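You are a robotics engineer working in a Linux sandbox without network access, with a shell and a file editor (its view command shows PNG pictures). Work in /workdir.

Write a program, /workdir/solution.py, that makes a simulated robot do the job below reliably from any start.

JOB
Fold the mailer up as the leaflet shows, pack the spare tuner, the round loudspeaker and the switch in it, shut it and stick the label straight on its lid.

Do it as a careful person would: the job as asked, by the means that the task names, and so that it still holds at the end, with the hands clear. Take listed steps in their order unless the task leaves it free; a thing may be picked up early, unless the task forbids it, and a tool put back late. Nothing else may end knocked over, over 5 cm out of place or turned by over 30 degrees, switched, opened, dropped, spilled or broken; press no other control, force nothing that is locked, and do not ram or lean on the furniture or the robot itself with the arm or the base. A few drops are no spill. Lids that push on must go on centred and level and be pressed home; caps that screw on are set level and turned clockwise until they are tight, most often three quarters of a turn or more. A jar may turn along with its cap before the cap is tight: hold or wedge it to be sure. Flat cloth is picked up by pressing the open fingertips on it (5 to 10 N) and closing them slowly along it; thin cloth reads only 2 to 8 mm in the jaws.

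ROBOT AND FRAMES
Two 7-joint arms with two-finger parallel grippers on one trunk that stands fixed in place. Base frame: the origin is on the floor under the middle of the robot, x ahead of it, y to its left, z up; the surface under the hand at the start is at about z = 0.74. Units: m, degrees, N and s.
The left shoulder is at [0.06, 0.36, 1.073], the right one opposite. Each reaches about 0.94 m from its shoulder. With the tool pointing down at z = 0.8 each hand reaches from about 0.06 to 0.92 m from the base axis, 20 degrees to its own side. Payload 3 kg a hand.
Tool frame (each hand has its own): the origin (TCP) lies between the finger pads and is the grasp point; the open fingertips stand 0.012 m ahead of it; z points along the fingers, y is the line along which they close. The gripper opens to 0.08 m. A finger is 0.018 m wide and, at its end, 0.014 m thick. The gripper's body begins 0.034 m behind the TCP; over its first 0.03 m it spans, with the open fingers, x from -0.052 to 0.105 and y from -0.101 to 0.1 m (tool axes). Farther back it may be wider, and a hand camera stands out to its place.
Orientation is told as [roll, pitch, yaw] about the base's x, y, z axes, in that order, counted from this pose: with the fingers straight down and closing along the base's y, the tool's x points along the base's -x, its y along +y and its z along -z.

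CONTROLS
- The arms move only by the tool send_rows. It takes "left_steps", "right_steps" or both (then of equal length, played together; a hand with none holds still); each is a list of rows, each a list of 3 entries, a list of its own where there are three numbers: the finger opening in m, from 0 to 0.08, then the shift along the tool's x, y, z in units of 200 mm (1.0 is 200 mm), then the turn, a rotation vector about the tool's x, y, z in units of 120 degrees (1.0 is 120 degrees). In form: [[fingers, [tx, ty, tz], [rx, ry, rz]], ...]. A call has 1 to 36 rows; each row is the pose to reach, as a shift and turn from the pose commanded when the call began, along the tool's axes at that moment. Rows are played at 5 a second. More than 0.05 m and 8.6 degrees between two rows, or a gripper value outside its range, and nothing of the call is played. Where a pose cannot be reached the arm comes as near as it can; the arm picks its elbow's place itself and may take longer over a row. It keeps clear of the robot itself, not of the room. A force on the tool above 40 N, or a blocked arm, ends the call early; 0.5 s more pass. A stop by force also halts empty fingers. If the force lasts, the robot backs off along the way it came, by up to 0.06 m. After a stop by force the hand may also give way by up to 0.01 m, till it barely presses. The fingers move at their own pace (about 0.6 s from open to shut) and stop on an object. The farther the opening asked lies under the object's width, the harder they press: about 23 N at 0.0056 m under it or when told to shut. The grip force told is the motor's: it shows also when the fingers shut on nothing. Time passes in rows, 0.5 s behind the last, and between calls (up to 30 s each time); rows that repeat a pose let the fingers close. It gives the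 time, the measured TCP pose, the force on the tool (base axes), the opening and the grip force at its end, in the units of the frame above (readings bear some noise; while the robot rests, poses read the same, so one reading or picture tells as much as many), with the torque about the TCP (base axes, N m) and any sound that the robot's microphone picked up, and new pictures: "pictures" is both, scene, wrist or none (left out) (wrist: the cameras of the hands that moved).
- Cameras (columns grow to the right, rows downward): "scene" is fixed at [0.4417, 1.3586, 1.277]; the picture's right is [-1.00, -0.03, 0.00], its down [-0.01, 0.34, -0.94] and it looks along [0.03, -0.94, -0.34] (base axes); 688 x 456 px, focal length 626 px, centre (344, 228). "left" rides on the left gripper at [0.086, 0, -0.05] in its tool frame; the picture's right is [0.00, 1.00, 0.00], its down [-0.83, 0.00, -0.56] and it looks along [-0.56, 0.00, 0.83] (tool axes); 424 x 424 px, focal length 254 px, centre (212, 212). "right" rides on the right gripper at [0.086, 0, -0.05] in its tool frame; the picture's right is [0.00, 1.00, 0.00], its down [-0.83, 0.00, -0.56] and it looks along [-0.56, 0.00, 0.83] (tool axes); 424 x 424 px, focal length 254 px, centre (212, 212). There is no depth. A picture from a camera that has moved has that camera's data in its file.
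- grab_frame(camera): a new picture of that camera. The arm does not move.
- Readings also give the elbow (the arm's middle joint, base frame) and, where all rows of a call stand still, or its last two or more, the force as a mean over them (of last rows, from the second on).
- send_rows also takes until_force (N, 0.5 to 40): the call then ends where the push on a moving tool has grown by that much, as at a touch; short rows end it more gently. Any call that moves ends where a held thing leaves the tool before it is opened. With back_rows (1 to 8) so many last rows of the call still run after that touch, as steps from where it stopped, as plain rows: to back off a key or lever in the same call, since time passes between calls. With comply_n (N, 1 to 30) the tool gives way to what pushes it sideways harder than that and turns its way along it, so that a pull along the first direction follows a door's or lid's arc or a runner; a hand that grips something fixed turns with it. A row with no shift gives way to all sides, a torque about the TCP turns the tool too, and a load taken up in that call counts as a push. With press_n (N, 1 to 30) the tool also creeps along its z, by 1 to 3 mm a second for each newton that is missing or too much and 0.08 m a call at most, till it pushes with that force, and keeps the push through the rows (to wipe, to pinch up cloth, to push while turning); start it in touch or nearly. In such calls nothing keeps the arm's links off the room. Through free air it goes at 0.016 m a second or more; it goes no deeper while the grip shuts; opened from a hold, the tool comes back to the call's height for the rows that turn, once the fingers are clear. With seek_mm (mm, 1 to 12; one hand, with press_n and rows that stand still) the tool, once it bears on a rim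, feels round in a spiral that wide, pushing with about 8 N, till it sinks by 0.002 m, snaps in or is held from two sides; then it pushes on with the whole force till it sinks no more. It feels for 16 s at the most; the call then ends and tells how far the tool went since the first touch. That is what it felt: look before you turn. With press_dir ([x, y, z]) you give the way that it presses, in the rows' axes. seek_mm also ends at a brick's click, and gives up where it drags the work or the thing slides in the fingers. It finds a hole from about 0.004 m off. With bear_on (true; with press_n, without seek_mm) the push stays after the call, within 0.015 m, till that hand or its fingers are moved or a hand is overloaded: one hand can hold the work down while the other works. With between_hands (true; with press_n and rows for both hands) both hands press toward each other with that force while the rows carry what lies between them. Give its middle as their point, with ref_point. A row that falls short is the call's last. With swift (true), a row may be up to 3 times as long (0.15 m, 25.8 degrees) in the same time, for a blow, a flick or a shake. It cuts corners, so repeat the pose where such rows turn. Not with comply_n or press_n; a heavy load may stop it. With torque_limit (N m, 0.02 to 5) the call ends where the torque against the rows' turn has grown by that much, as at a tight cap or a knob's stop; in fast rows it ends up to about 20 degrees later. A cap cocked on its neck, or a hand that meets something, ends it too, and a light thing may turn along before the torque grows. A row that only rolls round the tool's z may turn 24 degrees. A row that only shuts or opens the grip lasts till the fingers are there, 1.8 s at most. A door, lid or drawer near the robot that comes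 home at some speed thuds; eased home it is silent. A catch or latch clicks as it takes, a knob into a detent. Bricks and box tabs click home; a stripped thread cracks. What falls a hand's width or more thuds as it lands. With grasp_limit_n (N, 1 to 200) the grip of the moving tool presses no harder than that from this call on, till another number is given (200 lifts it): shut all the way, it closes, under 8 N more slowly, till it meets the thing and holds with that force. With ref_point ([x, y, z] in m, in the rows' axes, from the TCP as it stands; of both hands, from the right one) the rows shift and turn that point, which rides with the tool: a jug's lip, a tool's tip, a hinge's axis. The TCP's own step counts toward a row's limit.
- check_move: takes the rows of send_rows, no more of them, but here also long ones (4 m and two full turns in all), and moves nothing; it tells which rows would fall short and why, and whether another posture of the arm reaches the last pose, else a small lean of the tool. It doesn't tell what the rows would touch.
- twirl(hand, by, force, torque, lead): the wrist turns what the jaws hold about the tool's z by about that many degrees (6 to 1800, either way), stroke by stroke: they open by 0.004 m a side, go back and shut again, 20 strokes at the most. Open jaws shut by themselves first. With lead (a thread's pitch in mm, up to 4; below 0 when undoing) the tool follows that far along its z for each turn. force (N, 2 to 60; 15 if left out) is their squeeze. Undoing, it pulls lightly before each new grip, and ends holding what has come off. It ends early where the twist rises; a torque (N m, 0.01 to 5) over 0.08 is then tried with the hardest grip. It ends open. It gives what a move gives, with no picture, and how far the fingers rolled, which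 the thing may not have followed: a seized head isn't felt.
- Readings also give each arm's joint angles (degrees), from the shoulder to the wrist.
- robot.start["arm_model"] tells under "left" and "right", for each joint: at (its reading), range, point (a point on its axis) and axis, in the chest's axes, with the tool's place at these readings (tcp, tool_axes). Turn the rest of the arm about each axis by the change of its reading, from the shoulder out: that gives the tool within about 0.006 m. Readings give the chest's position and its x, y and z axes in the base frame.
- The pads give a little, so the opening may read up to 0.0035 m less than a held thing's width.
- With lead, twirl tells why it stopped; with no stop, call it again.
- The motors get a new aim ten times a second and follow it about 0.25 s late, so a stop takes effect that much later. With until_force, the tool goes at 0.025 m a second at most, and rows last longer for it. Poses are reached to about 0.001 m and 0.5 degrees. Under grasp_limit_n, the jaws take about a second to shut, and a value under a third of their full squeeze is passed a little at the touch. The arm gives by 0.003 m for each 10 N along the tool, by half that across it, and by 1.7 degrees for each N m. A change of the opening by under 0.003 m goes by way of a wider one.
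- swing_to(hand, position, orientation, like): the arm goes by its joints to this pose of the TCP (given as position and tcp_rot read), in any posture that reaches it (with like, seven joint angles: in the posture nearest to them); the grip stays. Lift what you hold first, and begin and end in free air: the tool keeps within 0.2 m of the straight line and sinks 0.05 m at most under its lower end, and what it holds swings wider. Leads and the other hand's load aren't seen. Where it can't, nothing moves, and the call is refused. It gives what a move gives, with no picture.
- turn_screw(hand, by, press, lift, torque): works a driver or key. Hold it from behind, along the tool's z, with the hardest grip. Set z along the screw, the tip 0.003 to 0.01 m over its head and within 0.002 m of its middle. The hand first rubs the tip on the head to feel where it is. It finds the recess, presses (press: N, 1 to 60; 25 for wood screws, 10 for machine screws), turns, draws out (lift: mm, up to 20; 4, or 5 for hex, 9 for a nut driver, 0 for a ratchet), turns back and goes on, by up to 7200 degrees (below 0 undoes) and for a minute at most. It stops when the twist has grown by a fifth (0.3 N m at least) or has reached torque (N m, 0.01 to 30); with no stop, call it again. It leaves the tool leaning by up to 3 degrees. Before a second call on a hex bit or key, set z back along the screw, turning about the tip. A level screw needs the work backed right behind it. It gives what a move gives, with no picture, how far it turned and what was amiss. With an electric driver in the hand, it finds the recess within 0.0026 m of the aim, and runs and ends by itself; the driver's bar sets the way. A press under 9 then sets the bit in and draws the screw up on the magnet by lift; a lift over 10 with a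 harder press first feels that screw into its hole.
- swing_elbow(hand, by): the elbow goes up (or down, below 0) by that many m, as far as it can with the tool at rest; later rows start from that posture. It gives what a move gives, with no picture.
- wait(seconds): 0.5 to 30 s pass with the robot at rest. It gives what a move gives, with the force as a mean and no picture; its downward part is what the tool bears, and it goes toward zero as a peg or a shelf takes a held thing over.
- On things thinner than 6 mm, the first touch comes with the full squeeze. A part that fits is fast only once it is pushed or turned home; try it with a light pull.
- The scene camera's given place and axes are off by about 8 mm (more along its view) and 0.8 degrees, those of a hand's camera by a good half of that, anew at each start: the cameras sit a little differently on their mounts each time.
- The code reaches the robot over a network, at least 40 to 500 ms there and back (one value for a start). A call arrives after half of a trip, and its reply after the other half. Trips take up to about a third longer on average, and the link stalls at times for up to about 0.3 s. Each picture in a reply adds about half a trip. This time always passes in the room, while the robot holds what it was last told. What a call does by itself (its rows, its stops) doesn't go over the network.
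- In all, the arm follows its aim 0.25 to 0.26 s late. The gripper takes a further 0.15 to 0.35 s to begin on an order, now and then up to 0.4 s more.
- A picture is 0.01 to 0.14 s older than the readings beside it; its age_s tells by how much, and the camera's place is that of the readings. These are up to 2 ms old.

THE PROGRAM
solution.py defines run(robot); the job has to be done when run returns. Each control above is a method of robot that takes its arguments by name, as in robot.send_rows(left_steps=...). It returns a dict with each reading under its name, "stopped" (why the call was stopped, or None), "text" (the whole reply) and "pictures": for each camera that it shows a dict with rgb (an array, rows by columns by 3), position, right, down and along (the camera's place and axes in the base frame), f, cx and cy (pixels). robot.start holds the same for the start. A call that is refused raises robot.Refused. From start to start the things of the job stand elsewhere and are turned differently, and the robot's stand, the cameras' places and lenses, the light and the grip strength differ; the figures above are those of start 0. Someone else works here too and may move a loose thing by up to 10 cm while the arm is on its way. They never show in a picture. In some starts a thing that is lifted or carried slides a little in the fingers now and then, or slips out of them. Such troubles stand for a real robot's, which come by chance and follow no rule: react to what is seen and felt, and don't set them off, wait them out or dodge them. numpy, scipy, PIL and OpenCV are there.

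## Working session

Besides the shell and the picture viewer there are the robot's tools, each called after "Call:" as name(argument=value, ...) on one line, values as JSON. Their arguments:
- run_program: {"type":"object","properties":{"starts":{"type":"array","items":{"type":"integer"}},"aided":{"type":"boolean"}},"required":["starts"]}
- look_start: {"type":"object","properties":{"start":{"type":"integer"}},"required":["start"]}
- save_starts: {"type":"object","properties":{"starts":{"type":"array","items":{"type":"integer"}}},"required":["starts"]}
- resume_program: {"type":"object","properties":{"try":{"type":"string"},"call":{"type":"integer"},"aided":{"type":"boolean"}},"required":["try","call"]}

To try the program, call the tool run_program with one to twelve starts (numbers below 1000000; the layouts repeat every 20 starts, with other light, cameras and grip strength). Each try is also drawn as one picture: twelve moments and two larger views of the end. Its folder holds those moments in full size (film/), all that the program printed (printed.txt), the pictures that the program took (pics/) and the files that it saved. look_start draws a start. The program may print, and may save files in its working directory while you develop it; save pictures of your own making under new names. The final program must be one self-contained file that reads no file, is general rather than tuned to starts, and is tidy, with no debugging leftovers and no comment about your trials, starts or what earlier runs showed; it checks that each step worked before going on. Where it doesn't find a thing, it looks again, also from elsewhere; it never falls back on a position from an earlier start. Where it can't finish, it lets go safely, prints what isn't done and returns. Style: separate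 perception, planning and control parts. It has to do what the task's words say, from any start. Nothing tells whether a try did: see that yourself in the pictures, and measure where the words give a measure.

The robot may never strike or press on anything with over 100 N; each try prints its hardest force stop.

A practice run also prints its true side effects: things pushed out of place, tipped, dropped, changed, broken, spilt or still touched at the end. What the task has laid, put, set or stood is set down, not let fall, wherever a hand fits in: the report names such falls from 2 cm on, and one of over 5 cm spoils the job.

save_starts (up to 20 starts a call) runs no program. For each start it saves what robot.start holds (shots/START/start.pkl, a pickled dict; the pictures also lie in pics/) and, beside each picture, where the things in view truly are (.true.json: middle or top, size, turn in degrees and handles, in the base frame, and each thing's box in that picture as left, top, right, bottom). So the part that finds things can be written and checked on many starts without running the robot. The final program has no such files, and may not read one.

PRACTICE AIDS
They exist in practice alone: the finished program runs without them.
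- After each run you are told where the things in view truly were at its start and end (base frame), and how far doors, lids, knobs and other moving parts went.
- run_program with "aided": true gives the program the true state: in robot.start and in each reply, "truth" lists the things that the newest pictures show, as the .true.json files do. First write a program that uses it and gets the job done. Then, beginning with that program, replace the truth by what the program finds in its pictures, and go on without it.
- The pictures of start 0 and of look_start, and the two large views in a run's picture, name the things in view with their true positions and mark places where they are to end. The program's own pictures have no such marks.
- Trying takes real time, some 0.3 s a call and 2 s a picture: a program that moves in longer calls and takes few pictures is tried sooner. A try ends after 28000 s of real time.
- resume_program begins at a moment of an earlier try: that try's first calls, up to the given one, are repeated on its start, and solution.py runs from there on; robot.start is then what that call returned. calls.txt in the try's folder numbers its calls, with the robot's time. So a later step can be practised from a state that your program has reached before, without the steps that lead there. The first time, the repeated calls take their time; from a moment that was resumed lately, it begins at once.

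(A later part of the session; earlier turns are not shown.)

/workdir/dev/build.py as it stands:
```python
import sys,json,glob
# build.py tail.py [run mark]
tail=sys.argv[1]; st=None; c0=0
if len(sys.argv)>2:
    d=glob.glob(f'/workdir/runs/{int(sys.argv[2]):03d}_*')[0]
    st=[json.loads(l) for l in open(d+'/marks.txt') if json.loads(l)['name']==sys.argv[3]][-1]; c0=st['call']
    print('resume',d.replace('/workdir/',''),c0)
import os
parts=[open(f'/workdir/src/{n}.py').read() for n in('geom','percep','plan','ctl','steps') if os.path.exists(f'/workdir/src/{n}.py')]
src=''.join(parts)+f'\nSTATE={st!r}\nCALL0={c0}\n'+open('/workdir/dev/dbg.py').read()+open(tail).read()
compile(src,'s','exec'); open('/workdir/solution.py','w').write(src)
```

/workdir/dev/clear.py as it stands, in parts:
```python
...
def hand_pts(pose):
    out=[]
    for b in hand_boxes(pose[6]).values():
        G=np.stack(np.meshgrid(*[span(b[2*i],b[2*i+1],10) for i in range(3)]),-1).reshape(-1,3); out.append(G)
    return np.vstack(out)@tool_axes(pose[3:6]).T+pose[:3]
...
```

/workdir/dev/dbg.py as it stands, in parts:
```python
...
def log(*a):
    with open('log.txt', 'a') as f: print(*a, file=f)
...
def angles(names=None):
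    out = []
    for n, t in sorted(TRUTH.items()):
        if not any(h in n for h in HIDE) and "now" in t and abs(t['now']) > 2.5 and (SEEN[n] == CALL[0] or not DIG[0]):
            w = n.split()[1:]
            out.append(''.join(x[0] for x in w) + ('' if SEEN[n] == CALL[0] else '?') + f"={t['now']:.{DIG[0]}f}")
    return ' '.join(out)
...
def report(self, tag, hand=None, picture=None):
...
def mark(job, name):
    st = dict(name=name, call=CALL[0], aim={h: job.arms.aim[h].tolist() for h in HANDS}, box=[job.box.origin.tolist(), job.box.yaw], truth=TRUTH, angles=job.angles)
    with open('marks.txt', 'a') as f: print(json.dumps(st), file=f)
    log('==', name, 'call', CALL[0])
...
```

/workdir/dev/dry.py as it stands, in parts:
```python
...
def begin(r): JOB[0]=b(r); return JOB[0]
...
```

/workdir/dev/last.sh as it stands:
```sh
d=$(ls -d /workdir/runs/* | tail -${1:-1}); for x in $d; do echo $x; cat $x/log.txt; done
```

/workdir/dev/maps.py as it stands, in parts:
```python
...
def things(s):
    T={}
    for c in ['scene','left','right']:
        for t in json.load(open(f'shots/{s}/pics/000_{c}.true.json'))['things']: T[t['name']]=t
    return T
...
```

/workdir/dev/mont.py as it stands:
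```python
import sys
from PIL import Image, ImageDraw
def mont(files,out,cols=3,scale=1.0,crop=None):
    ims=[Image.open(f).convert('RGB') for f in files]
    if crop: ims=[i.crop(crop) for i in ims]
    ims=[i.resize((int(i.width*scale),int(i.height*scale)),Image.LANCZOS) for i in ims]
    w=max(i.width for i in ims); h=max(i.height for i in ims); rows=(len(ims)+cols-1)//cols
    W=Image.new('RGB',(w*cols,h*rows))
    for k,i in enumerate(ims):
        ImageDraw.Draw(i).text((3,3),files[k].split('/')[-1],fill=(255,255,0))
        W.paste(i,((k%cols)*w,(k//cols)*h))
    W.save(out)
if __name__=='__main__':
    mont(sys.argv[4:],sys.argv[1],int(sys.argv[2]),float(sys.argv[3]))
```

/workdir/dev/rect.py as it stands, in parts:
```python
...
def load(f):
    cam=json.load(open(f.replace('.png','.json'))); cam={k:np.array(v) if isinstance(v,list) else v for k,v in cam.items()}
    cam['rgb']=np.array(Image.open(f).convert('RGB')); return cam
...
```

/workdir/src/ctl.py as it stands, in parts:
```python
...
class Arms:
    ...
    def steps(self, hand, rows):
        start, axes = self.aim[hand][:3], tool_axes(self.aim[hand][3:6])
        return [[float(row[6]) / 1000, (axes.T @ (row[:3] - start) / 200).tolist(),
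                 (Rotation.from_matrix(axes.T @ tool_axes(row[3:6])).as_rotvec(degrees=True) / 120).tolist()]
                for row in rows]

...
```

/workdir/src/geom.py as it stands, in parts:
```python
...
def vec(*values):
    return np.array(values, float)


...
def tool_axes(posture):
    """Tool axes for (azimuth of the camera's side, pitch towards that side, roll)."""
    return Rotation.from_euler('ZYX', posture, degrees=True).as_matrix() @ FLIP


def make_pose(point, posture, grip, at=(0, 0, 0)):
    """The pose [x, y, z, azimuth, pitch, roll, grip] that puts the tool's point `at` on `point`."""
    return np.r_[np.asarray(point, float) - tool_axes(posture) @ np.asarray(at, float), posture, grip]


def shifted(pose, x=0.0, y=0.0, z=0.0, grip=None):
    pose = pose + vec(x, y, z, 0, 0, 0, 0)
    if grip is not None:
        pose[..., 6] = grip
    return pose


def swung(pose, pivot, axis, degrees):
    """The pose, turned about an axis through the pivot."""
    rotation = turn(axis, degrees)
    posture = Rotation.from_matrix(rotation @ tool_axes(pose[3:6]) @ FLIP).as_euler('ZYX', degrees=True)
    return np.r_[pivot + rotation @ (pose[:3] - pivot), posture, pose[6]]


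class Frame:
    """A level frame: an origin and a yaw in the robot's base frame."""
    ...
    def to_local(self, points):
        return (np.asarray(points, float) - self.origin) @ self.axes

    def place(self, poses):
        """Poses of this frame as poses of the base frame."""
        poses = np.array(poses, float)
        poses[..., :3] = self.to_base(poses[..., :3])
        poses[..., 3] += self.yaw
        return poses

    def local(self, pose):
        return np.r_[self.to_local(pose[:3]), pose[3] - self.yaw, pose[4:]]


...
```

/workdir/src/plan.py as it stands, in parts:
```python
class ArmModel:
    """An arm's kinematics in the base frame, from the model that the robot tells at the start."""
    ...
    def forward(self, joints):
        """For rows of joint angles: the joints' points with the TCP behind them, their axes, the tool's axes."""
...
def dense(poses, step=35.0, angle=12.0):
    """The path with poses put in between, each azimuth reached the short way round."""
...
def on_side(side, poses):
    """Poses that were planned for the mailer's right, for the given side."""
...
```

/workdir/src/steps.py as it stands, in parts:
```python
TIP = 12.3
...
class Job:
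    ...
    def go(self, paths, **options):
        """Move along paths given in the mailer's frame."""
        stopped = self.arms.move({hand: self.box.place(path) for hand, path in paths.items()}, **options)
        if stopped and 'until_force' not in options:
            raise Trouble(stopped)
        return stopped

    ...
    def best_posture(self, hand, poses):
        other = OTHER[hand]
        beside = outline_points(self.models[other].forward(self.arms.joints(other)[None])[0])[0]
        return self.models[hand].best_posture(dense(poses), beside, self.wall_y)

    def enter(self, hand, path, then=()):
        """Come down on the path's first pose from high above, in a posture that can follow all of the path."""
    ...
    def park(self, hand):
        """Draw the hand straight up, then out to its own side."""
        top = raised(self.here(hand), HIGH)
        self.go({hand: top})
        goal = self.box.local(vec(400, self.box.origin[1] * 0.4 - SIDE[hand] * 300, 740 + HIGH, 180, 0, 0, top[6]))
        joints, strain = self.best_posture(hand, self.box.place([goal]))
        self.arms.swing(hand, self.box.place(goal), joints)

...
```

Call:
resume_program(try="runs/042_start16", call=358, aided=true)

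```text
start 16: the program ran to its end; ended at 881 s after 37 calls; force stops 0; side effects: none; picture: runs/043_start16/film.png
truly, at the start (base frame, m): mailer middle [0.436, -0.097, 0.741], turned -15.0 degrees; spare tuner middle [0.423, 0.311, 0.753], turned -158.0 degrees; mailer inside top [0.437, -0.093, 0.743], turned -15.0 degrees; round loudspeaker middle [0.495, 0.346, 0.757], turned 112.0 degrees; switch middle [0.569, 0.377, 0.755], turned 112.0 degrees; label middle [0.436, -0.42, 0.815], turned -99.0 degrees; mailer right outer wall middle [0.553, -0.127, 0.741], turned to -0.0 degrees (shut 90.0, open 0.0); mailer right wall top middle [0.583, -0.135, 0.741], turned to 0.0 degrees (shut 90.0, open 0.0); mailer right front ear middle [0.525, -0.203, 0.741], turned to -0.0 degrees (shut 90.0, open 0.0); mailer right inner wall middle [0.612, -0.143, 0.741], turned to 0.0 degrees (shut 90.0, open 0.0); mailer right back ear middle [0.566, -0.048, 0.741], turned to 0.0 degrees (shut 90.0, open 0.0); mailer front wall middle [0.415, -0.175, 0.741], turned to 0.0 degrees (shut 90.0, open 0.0); mailer back wall middle [0.456, -0.018, 0.741], turned to -0.0 degrees (shut 90.0, open 0.0); order board middle [0.495, 0.346, 0.743], turned 112.0 degrees; mailer right lid wing middle [0.575, 0.033, 0.741], turned to 0.0 degrees (shut 90.0, open 0.0); mailer tuck flap middle [0.496, 0.132, 0.741], turned to -0.0 degrees (shut 90.0, open 0.0)
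truly, at the end (base frame, m): mailer middle [0.508, -0.005, 0.741], turned -89.0 degrees; spare tuner middle [0.509, 0.041, 0.75], turned -90.0 degrees; round loudspeaker middle [0.516, -0.011, 0.754], turned -179.0 degrees; switch middle [0.508, -0.061, 0.752], turned -180.0 degrees; label middle [0.436, -0.42, 0.815], turned -99.0 degrees; mailer lid middle [0.508, -0.005, 0.794], turned to 91.2 degrees (shut 90.0, open 0.0); mailer left wall top middle [0.507, 0.085, 0.797], turned to 89.4 degrees (shut 90.0, open 0.0); mailer front wall middle [0.453, -0.006, 0.769], turned to 86.5 degrees (shut 90.0, open 0.0); mailer tuck flap middle [0.457, -0.006, 0.768], turned to 88.2 degrees (shut 90.0, open 0.0); mailer back wall middle [0.561, -0.005, 0.769], turned to 91.3 degrees (shut 90.0, open 0.0); mailer left inner wall middle [0.507, 0.081, 0.77], turned to 89.8 degrees (shut 90.0, open 0.0); mailer left outer wall middle [0.507, 0.088, 0.769], turned to 89.5 degrees (shut 90.0, open 0.0); mailer right wall top middle [0.509, -0.096, 0.797], turned to 85.6 degrees (shut 90.0, open 0.0); mailer right lid wing middle [0.509, -0.086, 0.774], turned to 93.1 degrees (shut 90.0, open 0.0); mailer right inner wall middle [0.509, -0.092, 0.77], turned to 93.7 degrees (shut 90.0, open 0.0); mailer right outer wall middle [0.509, -0.099, 0.769], turned to 89.5 degrees (shut 90.0, open 0.0)
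truly, parts that move: mailer right outer wall turns from 90 (shut) to 0 (open) degrees: -0 at the start, -0 to 90.1 on the way, 89.5 at the end; mailer right wall top turns from 90 (shut) to 0 (open) degrees: 0 at the start, 0 to 87.1 on the way, 85.6 at the end; mailer right front ear turns from 90 (shut) to 0 (open) degrees: -0 at the start, -0 to -0 on the way, -0 at the end; mailer right inner wall turns from 90 (shut) to 0 (open) degrees: 0 at the start, 0 to 93.7 on the way, 93.7 at the end; mailer right back ear turns from 90 (shut) to 0 (open) degrees: 0 at the start, 0 to 0 on the way, 0 at the end; mailer front wall turns from 90 (shut) to 0 (open) degrees: 0 at the start, 0 to 89.8 on the way, 86.5 at the end; mailer back wall turns from 90 (shut) to 0 (open) degrees: -0 at the start, -0 to 91.4 on the way, 91.3 at the end; mailer right lid wing turns from 90 (shut) to 0 (open) degrees: 0 at the start, 0 to 157.3 on the way, 93.1 at the end
```

```bash
cd /workdir; sh dev/last.sh; ls runs/043*/pics/*.png
```

```text
/workdir/runs/043_start16
== shut call 358
   posture right [ 64.   2. -28. 127. -13.  40.  46.] strain 2.9 [0.  0.1 0.  0.  0.  2.6 0.1 0. ]
[367] (3, 60) r:[ 28.5   2.4 195.6] F[ 1.3 -0.7  2.8] g39.8 | d(-0.1,1.1,0.0) z-0 t0 bw=90 fw=90 llw=96 l=4 rlw=93 tf=59
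[369] (14, 85) r:[ 26.3 -20.7 163.3] F[-0.  -0.3  2.6] g39.9 | d(-1.9,2.1,0.1) z-0 t0 bw=90 fw=90 llw=96 l=14 rlw=93 tf=85
[371] (36, 92) r:[ 28.  -49.6 128.9] F[-1.1 -1.3  3.2] g39.9 | d(-1.4,2.2,0.4) z-0 t0 bw=91 fw=90 llw=96 l=32 rlw=93 tf=92
   posture left [   9.   22.   26.   96.    2.   81. -146.] strain 9.8 [0.  0.  9.5 0.  0.  0.1 0.1 0.1]
[376] (50, 110) r:[ 28.5 -53.  100.4] F[ 0.6 -3.7  0.1] g40.2 l:[-29.1  29.  101.7] F[-1.2  4.   4.5] g39.8 | d(-0.0,2.5,0.3) z-0 t0 bw=91 fw=90 llw=96 l=46 rlw=93 tf=106
[378] (62, 111) r:[ 27.6 -58.3  80.7] F[ 0.9 -3.6 -0.1] g40.2 l:[-28.3  22.5  93. ] F[-1.3  3.5  3.7] g40.0 | d(0.5,3.4,0.5) z-0 t0 bw=91 fw=90 llw=96 l=59 rlw=93 tf=105
[380] (68, 109) r:[ 28.2 -60.   70.5] F[ 0.1 -1.4 -0.3] g40.2 l:[-27.4  18.6  88.2] F[0.1 1.5 3.5] g40.6 | d(1.2,4.1,0.7) z-0 t0 bw=91 fw=88 llw=96 l=66 rlw=93 tf=103
[382] 72 r:[ 29.1 -71.2  76.7] F[0.3 0.2 0.3] g40.3 l:[-27.9  17.4  87.6] F[0.7 1.9 6.1] g40.8 | d(0.9,3.8,0.6) z-0 t0 bw=91 fw=87 llw=96 l=67 rlw=93 tf=101
[385] 84 l:[-28.9  11.6  77.2] F[ 0.7 -0.2  3.1] g40.0 M[-30.  50.  20.] G0.1 | d(0.2,2.5,0.7) z-0 t0 bw=91.4 fw=86.5 llw=95.6 l=80.3 rlw=93.1 tf=96.6
[387] 90 l:[-28.9  10.5  71.1] F[0.2 0.3 1.9] g40.1 M[-70.  40.  40.] G0.1 | d(0.3,2.8,0.6) z-0 t0 bw=91.4 fw=86.5 llw=95.6 l=87.9 rlw=93.1 tf=91.3
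[389] 94 l:[-28.6  10.4  68.6] F[ 0.1 -1.3  4.6] g40.5 M[10. 70. 10.] G0.3 | d(0.3,2.9,0.6) z-0 t0 bw=91.3 fw=86.5 l=91.2 rlw=93.1 tf=88.2
[393] free l:[-28.1  10.1 126.4] F[ 0.2  0.2 -0.1] g40.5 M[20. 10. 10.] G0.0 | d(0.3,2.9,0.6) z-0 t0 bw=91.3 fw=86.5 l=91.2 rlw=93.1 tf=88.2
[395] later l:[-28.1  10.1 126.4] F[0. 0. 0.] g40.5 M[ 10. -20.  10.] G0.0 | d(0.3,2.9,0.6) z-0 t0 bw=91.3 fw=86.5 l=91.2 rlw=93.1 tf=88.2
== end call 395
runs/043_start16/pics/425_scene.png
runs/043_start16/pics/427_scene.png
runs/043_start16/pics/429_scene.png
runs/043_start16/pics/434_scene.png
runs/043_start16/pics/436_scene.png
runs/043_start16/pics/438_scene.png
runs/043_start16/pics/440_scene.png
runs/043_start16/pics/443_scene.png
runs/043_start16/pics/445_scene.png
runs/043_start16/pics/447_scene.png
runs/043_start16/pics/450_scene.png
runs/043_start16/pics/451_right.png
runs/043_start16/pics/453_scene.png
```

```bash
cd /workdir; P=runs/043_start16/pics; python dev/mont.py view/m.png 3 0.9 $P/429_scene.png $P/436_scene.png $P/453_scene.png $P/451_right.png
```

```text
(no output)
```

View /workdir/view/m.png

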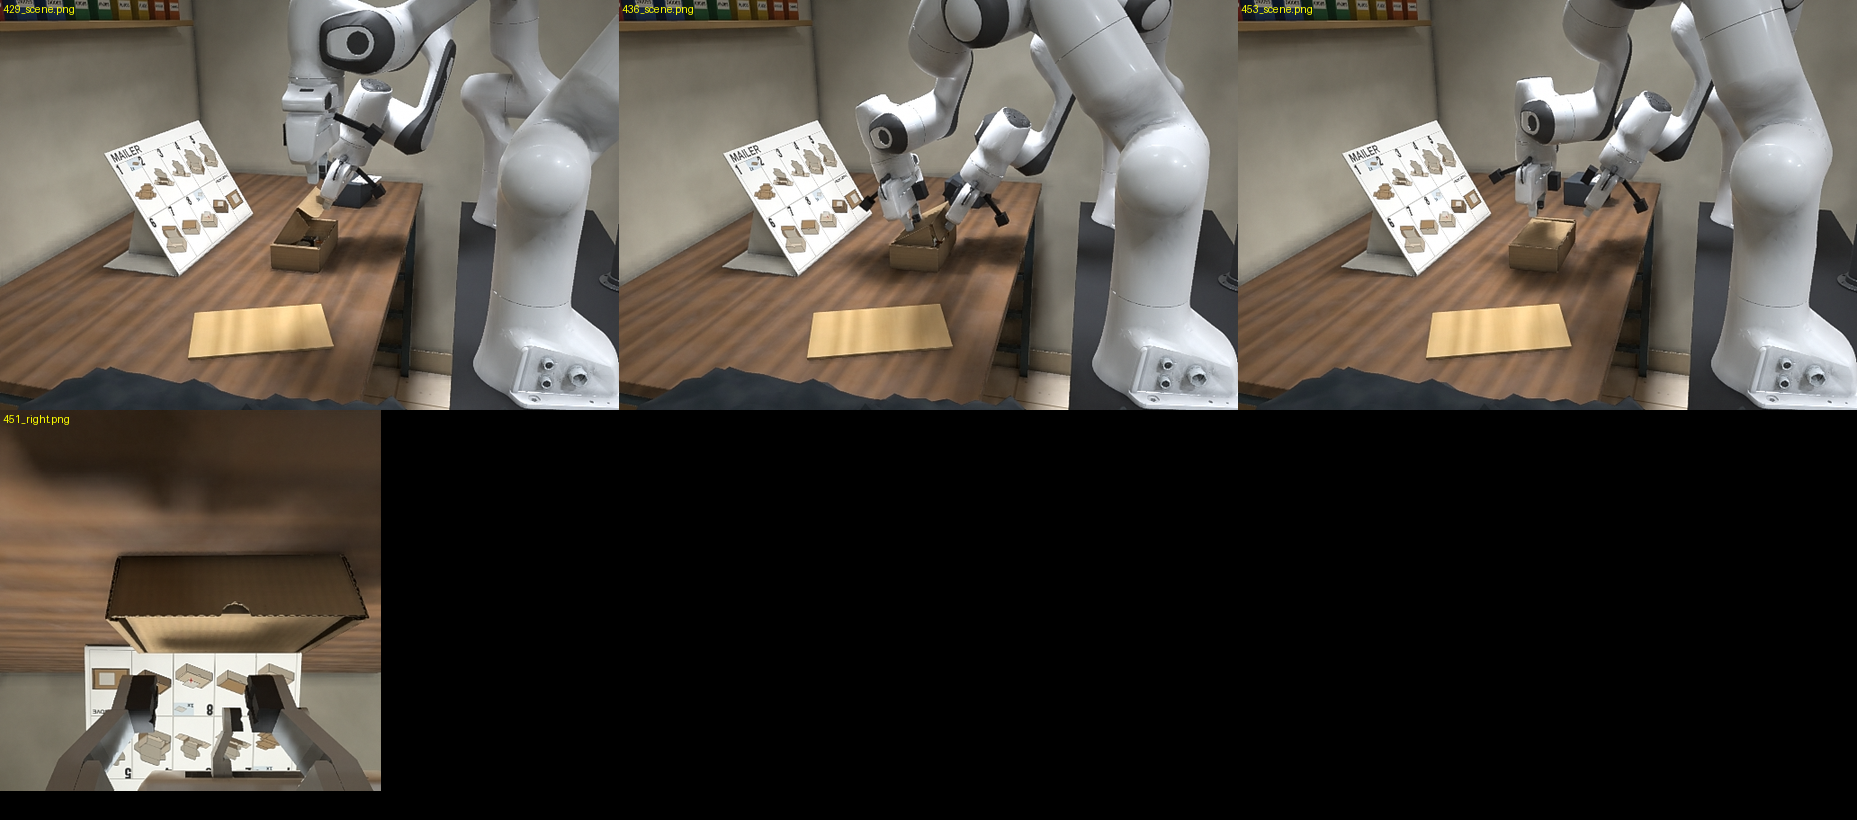

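```bash
cd /workdir; python - <<'E'
from PIL import Image
im=Image.open('runs/043_start16/film.png'); im.crop((0,600,1280,1000)).resize((1920,600),Image.LANCZOS).save('view/m.png')
E
cat dev/maps.py dev/rect.py; grep -h -o '"name": "label feeder[^}]*}' shots/*/pics/*.true.json | sort -u | head -8;  grep -h -o '"name": "label"[^}]*}' shots/*/pics/*.true.json | cut -c1-140| sort -u | head -30
```

```text
import json,pickle,numpy as np,cv2
def things(s):
    T={}
    for c in ['scene','left','right']:
        for t in json.load(open(f'shots/{s}/pics/000_{c}.true.json'))['things']: T[t['name']]=t
    return T
half=[(0,-108),(90,-106),(114,-104.5),(138,-89),(138,-55),(207,-48),(207,48),(138,55),(138,89),(114,104.5),(82,108),(112,131),(126,154),(126,189),(82,205),(77,212),(77,245),(60,260),(0,260)]
OUT=np.array(half+[(-x,y) for x,y in half[::-1]])/1000
if __name__=='__main__':
  ims=[];names=set()
  for s in range(20):
    T=things(s); im=np.full((330,400,3),255,np.uint8); names|={n for n in T if not n.startswith('mailer')}
    px=lambda P:np.stack([200-P[:,1]*300,320-P[:,0]*300],-1).astype(np.int32)
    def R(y): y=np.radians(y); return np.array([[np.cos(y),-np.sin(y)],[np.sin(y),np.cos(y)]])
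    for v in np.arange(0,1.05,0.1): cv2.line(im,(0,int(320-v*300)),(400,int(320-v*300)),(230,230,230))
    for v in np.arange(-.6,.65,0.1): cv2.line(im,(int(200-v*300),0),(int(200-v*300),330),(230,230,230))
    m=T['mailer']; cv2.polylines(im,[px(OUT@R(m['yaw']).T+m['centre'][:2])],True,(0,80,160),1)
    for n,t in T.items():
        if n.startswith('mailer ') or 'size' not in t: continue
        c=t.get('centre',t.get('top')); b=np.array([[1,1],[1,-1],[-1,-1],[-1,1]])*np.array(t['size'][:2])/2
        cv2.polylines(im,[px(b@R(t['yaw']).T+c[:2])],True,(200,0,0),1)
    for y in(.36,-.36): cv2.circle(im,tuple(px(np.array([[.06,y]]))[0].tolist()),6,(0,0,0))
    cv2.putText(im,str(s),(4,16),0,0.6,(0,0,0),1); cv2.rectangle(im,(0,0),(399,329),(0,0,0)); ims.append(im)
  cv2.imwrite('view/maps.png',np.vstack([np.hstack(ims[i*5:i*5+5]) for i in range(4)])); print(names)
import numpy as np, cv2, json, sys
from PIL import Image
def load(f):
    cam=json.load(open(f.replace('.png','.json'))); cam={k:np.array(v) if isinstance(v,list) else v for k,v in cam.items()}
    cam['rgb']=np.array(Image.open(f).convert('RGB')); return cam
def proj(cam,P):
    d=P-cam['position']; z=d@cam['along']
    return np.stack([cam['cx']+cam['f']*(d@cam['right'])/z,cam['cy']+cam['f']*(d@cam['down'])/z],-1)
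def rectify(cam,o,yaw,x0,x1,y0,y1,s,z=0.743):
    X,Y=np.meshgrid(np.arange(x0,x1,1/s),np.arange(y1,y0,-1/s)); a=np.radians(yaw)
    P=np.stack([o[0]+(np.cos(a)*X-np.sin(a)*Y)/1000,o[1]+(np.sin(a)*X+np.cos(a)*Y)/1000,X*0+z],-1)
    uv=proj(cam,P).astype(np.float32)-0.5
    return cv2.remap(cam['rgb'],uv[...,0],uv[...,1],cv2.INTER_CUBIC)
def grid(im,x0,y1,s,step=10):
    im=im.copy(); ov=im.copy()
    for x in range(int(np.ceil(x0/step))*step,int(x0+im.shape[1]/s),step):
        cv2.line(ov,(int((x-x0)*s),0),(int((x-x0)*s),im.shape[0]),(0,255,255),1)
        if x%20==0: cv2.putText(im,str(x),(int((x-x0)*s)+2,12),0,0.4,(255,255,0),1)
    for y in range(int(y1//step)*step,int(y1-im.shape[0]/s),-step):
        cv2.line(ov,(0,int((y1-y)*s)),(im.shape[1],int((y1-y)*s)),(0,255,255),1)
        if y%20==0: cv2.putText(im,str(y),(2,int((y1-y)*s)-2),0,0.4,(255,255,0),1)
    return cv2.addWeighted(im,0.8,ov,0.2,0)
"name": "label feeder", "centre": [0.474, -0.38, 0.777], "size": [0.12, 0.118, 0.075], "yaw": -81.0, "tilt": 0, "foot_top_z": [0.74, 0.815], "box": [0, 0, 127, 61]}
"name": "label feeder", "centre": [0.474, -0.38, 0.777], "size": [0.12, 0.118, 0.075], "yaw": -81.0, "tilt": 0, "foot_top_z": [0.74, 0.815], "box": [419, 174, 487, 230]}
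"name": "label feeder", "centre": [0.474, -0.38, 0.777], "size": [0.12, 0.118, 0.075], "yaw": -81.0, "tilt": 0, "foot_top_z": [0.74, 0.815]}
"name": "label feeder", "centre": [0.504, -0.437, 0.777], "size": [0.12, 0.118, 0.075], "yaw": -75.0, "tilt": 0, "foot_top_z": [0.74, 0.815], "box": [0, 0, 135, 153]}
"name": "label feeder", "centre": [0.504, -0.437, 0.777], "size": [0.12, 0.118, 0.075], "yaw": -75.0, "tilt": 0, "foot_top_z": [0.74, 0.815], "box": [374, 173, 431, 218]}
"name": "label feeder", "centre": [0.504, -0.437, 0.777], "size": [0.12, 0.118, 0.075], "yaw": -75.0, "tilt": 0, "foot_top_z": [0.74, 0.815]}
"name": "label feeder", "centre": [0.571, -0.429, 0.777], "size": [0.12, 0.118, 0.075], "yaw": -99.0, "tilt": 0, "foot_top_z": [0.74, 0.815], "box": [0, 0, 126, 137]}
"name": "label feeder", "centre": [0.571, -0.429, 0.777], "size": [0.12, 0.118, 0.075], "yaw": -99.0, "tilt": 0, "foot_top_z": [0.74, 0.815], "box": [378, 169, 453, 224]}
"name": "label", "centre": [0.317, -0.341, 0.815], "size": [0.08, 0.066, 0.0], "yaw": -92.0, "tilt": 0, "foot_top_z": [0.815, 0.816], "box":
"name": "label", "centre": [0.317, -0.341, 0.815], "size": [0.08, 0.066, 0.0], "yaw": -92.0, "tilt": 0, "foot_top_z": [0.815, 0.816]}
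"name": "label", "centre": [0.335, -0.245, 0.815], "size": [0.08, 0.066, 0.0], "yaw": -109.0, "tilt": 0, "foot_top_z": [0.815, 0.816], "box"
"name": "label", "centre": [0.335, -0.245, 0.815], "size": [0.08, 0.066, 0.0], "yaw": -109.0, "tilt": 0, "foot_top_z": [0.815, 0.816]}
"name": "label", "centre": [0.366, -0.391, 0.815], "size": [0.08, 0.066, 0.0], "yaw": -97.0, "tilt": 0, "foot_top_z": [0.815, 0.816], "box":
"name": "label", "centre": [0.366, -0.391, 0.815], "size": [0.08, 0.066, 0.0], "yaw": -97.0, "tilt": 0, "foot_top_z": [0.815, 0.816]}
"name": "label", "centre": [0.396, -0.409, 0.815], "size": [0.08, 0.066, 0.0], "yaw": -117.0, "tilt": 0, "foot_top_z": [0.815, 0.816], "box"
"name": "label", "centre": [0.396, -0.409, 0.815], "size": [0.08, 0.066, 0.0], "yaw": -117.0, "tilt": 0, "foot_top_z": [0.815, 0.816]}
"name": "label", "centre": [0.42, -0.33, 0.815], "size": [0.08, 0.066, 0.0], "yaw": -113.0, "tilt": 0, "foot_top_z": [0.815, 0.816], "box": 
"name": "label", "centre": [0.42, -0.33, 0.815], "size": [0.08, 0.066, 0.0], "yaw": -113.0, "tilt": 0, "foot_top_z": [0.815, 0.816]}
"name": "label", "centre": [0.424, -0.388, 0.815], "size": [0.08, 0.066, 0.0], "yaw": -81.0, "tilt": 0, "foot_top_z": [0.815, 0.816], "box":
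"name": "label", "centre": [0.424, -0.388, 0.815], "size": [0.08, 0.066, 0.0], "yaw": -81.0, "tilt": 0, "foot_top_z": [0.815, 0.816]}
"name": "label", "centre": [0.432, -0.363, 0.815], "size": [0.08, 0.066, 0.0], "yaw": -104.0, "tilt": 0, "foot_top_z": [0.815, 0.816], "box"
"name": "label", "centre": [0.432, -0.363, 0.815], "size": [0.08, 0.066, 0.0], "yaw": -104.0, "tilt": 0, "foot_top_z": [0.815, 0.816]}
"name": "label", "centre": [0.436, -0.42, 0.815], "size": [0.08, 0.066, 0.0], "yaw": -99.0, "tilt": 0, "foot_top_z": [0.815, 0.816], "box": 
"name": "label", "centre": [0.436, -0.42, 0.815], "size": [0.08, 0.066, 0.0], "yaw": -99.0, "tilt": 0, "foot_top_z": [0.815, 0.816]}
"name": "label", "centre": [0.439, -0.483, 0.815], "size": [0.08, 0.066, 0.0], "yaw": -73.0, "tilt": 0, "foot_top_z": [0.815, 0.816], "box":
"name": "label", "centre": [0.439, -0.483, 0.815], "size": [0.08, 0.066, 0.0], "yaw": -73.0, "tilt": 0, "foot_top_z": [0.815, 0.816]}
"name": "label", "centre": [0.452, -0.247, 0.815], "size": [0.08, 0.066, 0.0], "yaw": -80.0, "tilt": 0, "foot_top_z": [0.815, 0.816], "box":
"name": "label", "centre": [0.452, -0.247, 0.815], "size": [0.08, 0.066, 0.0], "yaw": -80.0, "tilt": 0, "foot_top_z": [0.815, 0.816]}
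"name": "label", "centre": [0.454, -0.414, 0.815], "size": [0.08, 0.066, 0.0], "yaw": -114.0, "tilt": 0, "foot_top_z": [0.815, 0.816], "box"
"name": "label", "centre": [0.454, -0.414, 0.815], "size": [0.08, 0.066, 0.0], "yaw": -114.0, "tilt": 0, "foot_top_z": [0.815, 0.816]}
"name": "label", "centre": [0.456, -0.449, 0.815], "size": [0.08, 0.066, 0.0], "yaw": -75.0, "tilt": 0, "foot_top_z": [0.815, 0.816], "box":
"name": "label", "centre": [0.456, -0.449, 0.815], "size": [0.08, 0.066, 0.0], "yaw": -75.0, "tilt": 0, "foot_top_z": [0.815, 0.816]}
"name": "label", "centre": [0.48, -0.377, 0.815], "size": [0.08, 0.066, 0.0], "yaw": -61.0, "tilt": 0, "foot_top_z": [0.815, 0.816], "box": 
"name": "label", "centre": [0.48, -0.377, 0.815], "size": [0.08, 0.066, 0.0], "yaw": -61.0, "tilt": 0, "foot_top_z": [0.815, 0.816]}
"name": "label", "centre": [0.486, -0.401, 0.815], "size": [0.08, 0.066, 0.0], "yaw": -60.0, "tilt": 0, "foot_top_z": [0.815, 0.816], "box":
"name": "label", "centre": [0.486, -0.401, 0.815], "size": [0.08, 0.066, 0.0], "yaw": -60.0, "tilt": 0, "foot_top_z": [0.815, 0.816]}
"name": "label", "centre": [0.497, -0.402, 0.815], "size": [0.08, 0.066, 0.0], "yaw": -76.0, "tilt": 0, "foot_top_z": [0.815, 0.816], "box":
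"name": "label", "centre": [0.497, -0.402, 0.815], "size": [0.08, 0.066, 0.0], "yaw": -76.0, "tilt": 0, "foot_top_z": [0.815, 0.816]}
```

View /workdir/view/m.png

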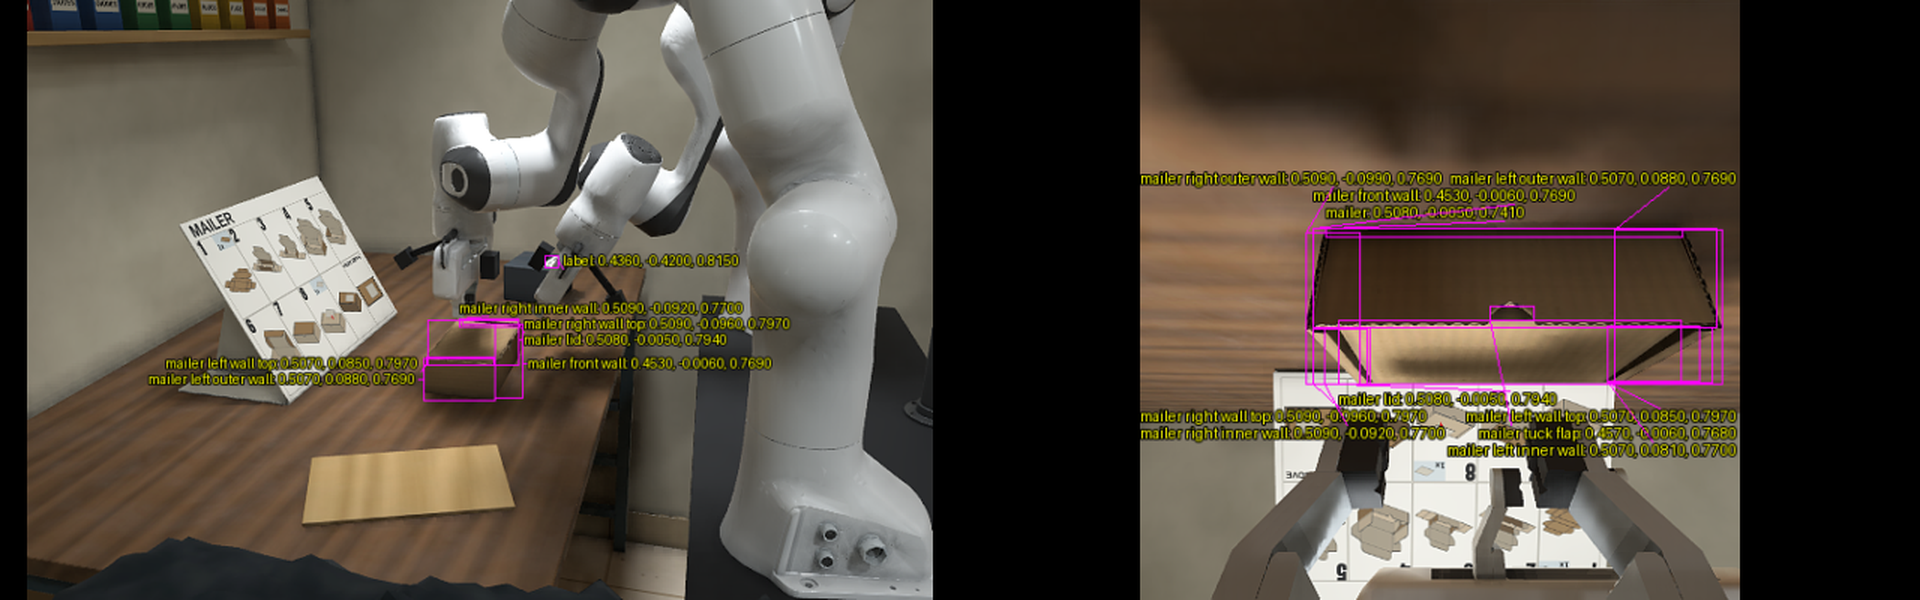

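```bash
cd /workdir; cat > /tmp/r.py <<'E'
import sys,pickle; sys.path.insert(0,'/workdir/dev')
from maps import things
import numpy as np
exec(open('/workdir/src/geom.py').read()+open('/workdir/src/plan.py').read()+open('/workdir/src/ctl.py').read()+open('/workdir/src/steps.py').read())
np.set_printoptions(precision=1,suppress=True,linewidth=200)
far=np.array([[400.,500,1100]])
for s in range(20):
    T=things(s)
    if 'label' not in T: print(s,'no label'); continue
    st=pickle.load(open(f'shots/{s}/start.pkl','rb')); m=ArmModel(st,'right')
    F=Frame(np.array(T['label']['centre'])*1000,T['label']['yaw']); out=f"{s} {F.origin[:2]} {F.yaw}"
    for roll in (58,45,35):
      for sg in (1,-1):
        p=make_pose((0,-20,0),(0 if sg>0 else 180,0,sg*roll),20,(0,0,TIP))
        q,c=m.best_posture(dense(F.place([shifted(p,y=-30,z=60),shifted(p,y=-30),p])),far,-900)
        pts=m.forward(q[None])[0][0]
        d=np.linalg.norm(pts[4:7,:2]-pts[0,:2],axis=1).min()
        out+=f" |{roll}{'RL'[sg<0]} {min(c,999):.0f} e{pts[3,1]:.0f} d{d:.0f}"
    print(out)
E
python /tmp/r.py
```

```text
0 [ 452. -247.] -80.0 |58R 18 e-427 d214 |58L 18 e-426 d214 |45R 4 e-526 d237 |45L 3 e-544 d234 |35R 2 e-506 d257 |35L 2 e-522 d253
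1 [ 497. -402.] -76.0 |58R 1 e-400 d259 |58L 1 e-541 d284 |45R 1 e-392 d292 |45L 1 e-390 d291 |35R 1 e-568 d316 |35L 1 e-555 d325
2 [ 317. -341.] -92.0 |58R 170 e-320 d112 |58L 117 e-313 d114 |45R 103 e-299 d130 |45L 103 e-300 d130 |35R 47 e-344 d144 |35L 43 e-337 d144
3 [ 396. -409.] -117.0 |58R 16 e-111 d207 |58L 11 e-140 d206 |45R 7 e-253 d213 |45L 7 e-208 d221 |35R 3 e-277 d234 |35L 3 e-272 d234
4 [ 335. -245.] -109.0 |58R 4 e-163 d210 |58L 4 e-168 d213 |45R 5 e-197 d217 |45L 4 e-182 d219 |35R 3 e-186 d226 |35L 2 e-196 d226
5 [ 522. -422.] -99.0 |58R 92 e-360 d277 |58L 91 e-362 d277 |45R 2 e-637 d275 |45L 2 e-620 d281 |35R 1 e-617 d292 |35L 1 e-615 d293
6 [ 424. -388.] -81.0 |58R 6 e-574 d214 |58L 7 e-555 d211 |45R 4 e-437 d232 |45L 4 e-432 d231 |35R 1 e-402 d255 |35L 1 e-398 d255
7 [ 454. -414.] -114.0 |58R 5 e-282 d224 |58L 4 e-173 d242 |45R 1 e-314 d258 |45L 1 e-317 d257 |35R 1 e-328 d285 |35L 1 e-326 d286
8 [ 439. -483.] -73.0 |58R 1 e-606 d291 |58L 1 e-607 d291 |45R 1 e-566 d302 |45L 0 e-573 d302 |35R 1 e-550 d312 |35L 1 e-543 d312
9 [ 432. -363.] -104.0 |58R 10 e-197 d210 |58L 8 e-175 d214 |45R 3 e-292 d237 |45L 3 e-287 d238 |35R 1 e-324 d262 |35L 1 e-318 d262
10 [ 456. -449.] -75.0 |58R 2 e-611 d286 |58L 1 e-597 d286 |45R 1 e-610 d286 |45L 1 e-437 d267 |35R 1 e-554 d309 |35L 1 e-445 d285
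11 [ 557. -140.] -122.0 |58R 0 e-291 d416 |58L 0 e-288 d416 |45R 0 e-289 d415 |45L 0 e-291 d415 |35R 0 e-295 d414 |35L 0 e-295 d414
12 no label
13 [ 480. -377.] -61.0 |58R 1 e-634 d306 |58L 0 e-628 d306 |45R 1 e-568 d317 |45L 1 e-559 d317 |35R 0 e-553 d328 |35L 1 e-527 d328
14 [ 540. -460.] -65.0 |58R 0 e-642 d384 |58L 0 e-407 d325 |45R 0 e-600 d394 |45L 0 e-392 d337 |35R 0 e-551 d404 |35L 0 e-384 d342
15 [ 486. -401.] -60.0 |58R 0 e-639 d321 |58L 0 e-642 d321 |45R 0 e-590 d331 |45L 0 e-589 d331 |35R 0 e-552 d341 |35L 1 e-365 d285
16 [ 436. -420.] -99.0 |58R 146 e-355 d192 |58L 146 e-358 d192 |45R 10 e-595 d196 |45L 10 e-581 d203 |35R 3 e-503 d241 |35L 3 e-485 d248
17 [ 366. -391.] -97.0 |58R 84 e-491 d102 |58L 96 e-170 d125 |45R 93 e-381 d163 |45L 93 e-381 d163 |35R 18 e-426 d184 |35L 18 e-261 d185
18 [ 537. -276.] -89.0 |58R 7 e-336 d296 |58L 7 e-335 d296 |45R 1 e-593 d293 |45L 1 e-588 d294 |35R 1 e-597 d307 |35L 1 e-586 d309
19 [ 420. -330.] -113.0 |58R 8 e-194 d221 |58L 5 e-161 d233 |45R 3 e-193 d254 |45L 2 e-174 d254 |35R 2 e-254 d254 |35L 2 e-254 d254
```

```bash
cd /workdir; cat >> src/plan.py <<'E'


LABEL_X, LABEL_Y = 40.0, 33.0


def label_pose(slope, swing, grip, overlap=12.0):
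    """In the label's frame: the jaws, sloping down and swung to the left, stand round its near edge."""
    pose = make_pose((0, overlap - LABEL_Y, 0), (0, 0, 90 - slope), grip, (0, 0, TIP))
    axes = tool_axes(pose[3:6])
    pose = swung(pose, pose[:3] + (TIP - 7) * axes[:, 2], axes[:, 1], abs(swing))
    return on_side('right' if swing >= 0 else 'left', pose)
E
cat > dev/t2.py <<'E'
def run(robot):
    job = begin(robot); A = job.arms
    job.angles.update({'lid': 90, 'tuck flap': 90, 'back wall': 90})
    try:
        job.park('left'); job.park('right')
        t = TRUTH['label']; L = Frame(vec(*t['centre']) * 1000, t['yaw'])
        loc = lambda p: job.box.local(L.place(p))
        def rep(tag, pics='right scene'):
            job.report(tag, 'right', pics); t = TRUTH['label']; log('    label', L.to_local(vec(*t['centre']) * 1000), t['yaw'], t.get('tilt'), t['size'], t['foot_top_z'])
        p = label_pose(42, 30, 24)
        job.enter('right', [loc(shifted(p, y=-40)), loc(p)])
        rep('before')
        job.go({'right': loc(p)}, speed=30, rest=1)
        rep('round')
        mark(job, 'round')
        p = shifted(p, grip=0)
        job.go({'right': loc(p)}, rest=4)
        rep('shut')
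        job.go({'right': loc(shifted(p, y=-15, z=3))}, speed=20, rest=2)
        rep('pulled 15')
        job.go({'right': loc(shifted(p, y=-50, z=10))}, speed=20, rest=2)
        rep('pulled 50')
        job.go({'right': loc(shifted(p, y=-60, z=70))}, speed=60, rest=2)
        rep('up')
        mark(job, 'end')
    except Trouble as e:
        log('TROUBLE', e); job.report('trouble', 'left right', 'scene left right')
E
python dev/build.py dev/t2.py 43 end; python dev/dry.py 16; cat > /tmp/c.py <<'E'
import sys; sys.path.insert(0,'/tmp')
from w import *
for b,s in((42,30),(42,-30),(45,55)):
    p=label_pose(b,s,24); print(p, tool_axes(p[3:6]).round(2).T.tolist(), hand_pts(p)[:,2].min()+75)
E
python /tmp/c.py
```

```text
resume runs/043_start16 395
   JOINT LIMIT run left [[  4.  -0.  23. 133.   1.  47. 131.]]
   posture right [ -55.  -63.   56.  160. -149.  -22.   89.] strain 6.8 [1.  0.2 0.  0.  0.  5.2 0.3 0. ]
    label [0. 0. 0.] -99.0 0 [0.08, 0.066, 0.0] [0.815, 0.816]
    label [0. 0. 0.] -99.0 0 [0.08, 0.066, 0.0] [0.815, 0.816]
== round
    label [0. 0. 0.] -99.0 0 [0.08, 0.066, 0.0] [0.815, 0.816]
    label [0. 0. 0.] -99.0 0 [0.08, 0.066, 0.0] [0.815, 0.816]
    label [0. 0. 0.] -99.0 0 [0.08, 0.066, 0.0] [0.815, 0.816]
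    label [0. 0. 0.] -99.0 0 [0.08, 0.066, 0.0] [0.815, 0.816]
== end
[ -2.7 -29.6   7.8 -23.2 -19.5  52.1  24. ] [[0.87, -0.37, 0.33], [0.0, -0.67, -0.74], [0.5, 0.64, -0.58]] 21.377836683834197
[  2.7 -29.6   7.8 203.2 -19.5 -52.1  24. ] [[-0.87, -0.37, 0.33], [-0.0, 0.67, 0.74], [-0.5, 0.64, -0.58]] 21.377836683834197
[ -4.3 -28.1   7.1 -45.3 -35.4  60.2  24. ] [[0.57, -0.58, 0.58], [0.0, -0.71, -0.71], [0.82, 0.41, -0.41]] 14.04514484788698
```

Call:
resume_program(try="runs/043_start16", call=395, aided=true)

```text
start 16: the program ran to its end; ended at 916 s after 25 calls; force stops 0; side effects: pc label is still touched; picture: runs/044_start16/film.png
truly, at the start (base frame, m): mailer middle [0.436, -0.097, 0.741], turned -15.0 degrees; spare tuner middle [0.423, 0.311, 0.753], turned -158.0 degrees; mailer inside top [0.437, -0.093, 0.743], turned -15.0 degrees; round loudspeaker middle [0.495, 0.346, 0.757], turned 112.0 degrees; switch middle [0.569, 0.377, 0.755], turned 112.0 degrees; label middle [0.436, -0.42, 0.815], turned -99.0 degrees; mailer right outer wall middle [0.553, -0.127, 0.741], turned to -0.0 degrees (shut 90.0, open 0.0); mailer right wall top middle [0.583, -0.135, 0.741], turned to 0.0 degrees (shut 90.0, open 0.0); mailer right front ear middle [0.525, -0.203, 0.741], turned to -0.0 degrees (shut 90.0, open 0.0); mailer right inner wall middle [0.612, -0.143, 0.741], turned to 0.0 degrees (shut 90.0, open 0.0); mailer right back ear middle [0.566, -0.048, 0.741], turned to 0.0 degrees (shut 90.0, open 0.0); mailer front wall middle [0.415, -0.175, 0.741], turned to 0.0 degrees (shut 90.0, open 0.0); mailer back wall middle [0.456, -0.018, 0.741], turned to -0.0 degrees (shut 90.0, open 0.0); order board middle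 [0.495, 0.346, 0.743], turned 112.0 degrees; mailer right lid wing middle [0.575, 0.033, 0.741], turned to 0.0 degrees (shut 90.0, open 0.0); mailer tuck flap middle [0.496, 0.132, 0.741], turned to -0.0 degrees (shut 90.0, open 0.0)
truly, at the end (base frame, m): label middle [0.376, -0.41, 0.863], turned -98.0 degrees; label feeder middle [0.398, -0.413, 0.803], turned -98.0 degrees; order board middle [0.495, 0.346, 0.743], turned 112.0 degrees; mailer left wall top middle [0.507, 0.086, 0.797], turned to 89.4 degrees (shut 90.0, open 0.0); mailer left outer wall middle [0.507, 0.089, 0.769], turned to 89.5 degrees (shut 90.0, open 0.0); mailer left lid wing middle [0.508, 0.075, 0.774], turned to 95.6 degrees (shut 90.0, open 0.0); mailer right wall top middle [0.509, -0.095, 0.797], turned to 85.6 degrees (shut 90.0, open 0.0); mailer right inner wall middle [0.509, -0.091, 0.77], turned to 93.7 degrees (shut 90.0, open 0.0); mailer lid middle [0.508, -0.005, 0.794], turned to 91.3 degrees (shut 90.0, open 0.0); mailer front wall middle [0.453, -0.005, 0.769], turned to 87.6 degrees (shut 90.0, open 0.0)
truly, parts that move: mailer right outer wall turns from 90 (shut) to 0 (open) degrees: -0 at the start, -0 to 89.5 on the way, 89.5 at the end; mailer right wall top turns from 90 (shut) to 0 (open) degrees: 0 at the start, 0 to 85.6 on the way, 85.6 at the end; mailer right front ear turns from 90 (shut) to 0 (open) degrees: -0 at the start, -0 to -0 on the way, -0 at the end; mailer right inner wall turns from 90 (shut) to 0 (open) degrees: 0 at the start, 0 to 93.7 on the way, 93.7 at the end; mailer right back ear turns from 90 (shut) to 0 (open) degrees: 0 at the start, 0 to 0 on the way, 0 at the end; mailer front wall turns from 90 (shut) to 0 (open)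 degrees: 0 at the start, 0 to 89.7 on the way, 87.6 at the end; mailer back wall turns from 90 (shut) to 0 (open) degrees: -0 at the start, -0 to 91.4 on the way, 91.3 at the end; mailer right lid wing turns from 90 (shut) to 0 (open) degrees: 0 at the start, 0 to 93.2 on the way, 93.1 at the end
```

```bash
cd /workdir; sh dev/last.sh; P=$(ls -d runs/* | tail -1)/pics; python dev/mont.py view/m.png 3 1.4 $(ls $P/*right.png | tail -6); python - <<'E'
from PIL import Image; import glob
d=sorted(glob.glob('/workdir/runs/*'))[-1]; F=sorted(glob.glob(d+'/pics/*scene.png'))[-6:]
o=Image.new('RGB',(1800,900))
for i,f in enumerate(F): o.paste(Image.open(f).crop((340,150,500,270)).resize((600,450),Image.LANCZOS),(i%3*600,i//3*450))
o.save('/workdir/view/m2.png')
E
```

```text
/workdir/runs/044_start16
   posture right [ -55.  -63.   56.  160. -149.  -22.   89.] strain 6.8 [1.  0.2 0.  0.  0.  5.2 0.3 0. ]
[404] before r:[ 399.4 -136.8   83.1] F[0.6 0.4 0.6] g23.9 | d(-0.5,3.1,0.7) z-0 t0 bw?=91 fw=88 llw=96 l=91 rlw?=93 tf?=88
    label [0. 0. 0.] -99.0 0 [0.08, 0.066, 0.0] [0.815, 0.816]
[407] round r:[407.2 -98.8  81.4] F[-1.1  0.6  1. ] g23.9 | d(-0.5,3.1,0.7) z-0 t0 bw?=91 fw=88 llw=96 l=91 rlw?=93 tf?=88
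    label [0. 0. 0.] -99.0 0 [0.08, 0.066, 0.0] [0.815, 0.816]
== round call 407
[410] shut r:[408.1 -98.9  87.9] F[ 2.1 -2.1 19.9] g2.5 | d(-0.5,3.1,0.7) z-0 t0 bw?=91 fw=88 llw=96 l=91 rlw?=93 tf?=88
    label [0. 0. 6.] -99.0 0 [0.08, 0.066, 0.0] [0.815, 0.827]
[413] pulled 15 r:[ 406.8 -107.9   88.1] F[ 6.3 10.6 10.3] g0.4 | d(-0.5,3.1,0.7) z-0 t0 bw?=91 fw=88 llw=96 l=91 rlw?=93 tf?=88
    label [ -0.4 -10.2   4. ] -99.0 8 [0.08, 0.066, 0.0] [0.81, 0.827]
[416] pulled 50 r:[ 399.9 -143.2   91.1] F[ 0.7  6.9 -8.6] g0.3 | d(-0.5,3.1,0.7) z-0 t0 bw?=91 fw=88 llw=96 l=91 rlw?=93 tf?=88
    label [ -1.7 -46.8   8. ] -98.0 0 [0.08, 0.066, 0.0] [0.815, 0.83]
  # 417 right hand out of reach, approached as far as the arm can: row 6 (row 6: the arm would meet the robot's body; short by 0.009 m and 0.0 degrees)
TROUBLE right hand out of reach, approached as far as the arm can
[420] trouble l:[-302.7 -104.8  284.8] F[-0.2 -0.4  0.3] g40.5 r:[ 398.7 -154.9  143.1] F[ -1.4   2.2 -14. ] g0.3 | d(0.0,3.0,1.0) z-0 t0 bw?=91 fw=88 llw=96 l=91 rlw?=93 tf?=88
```

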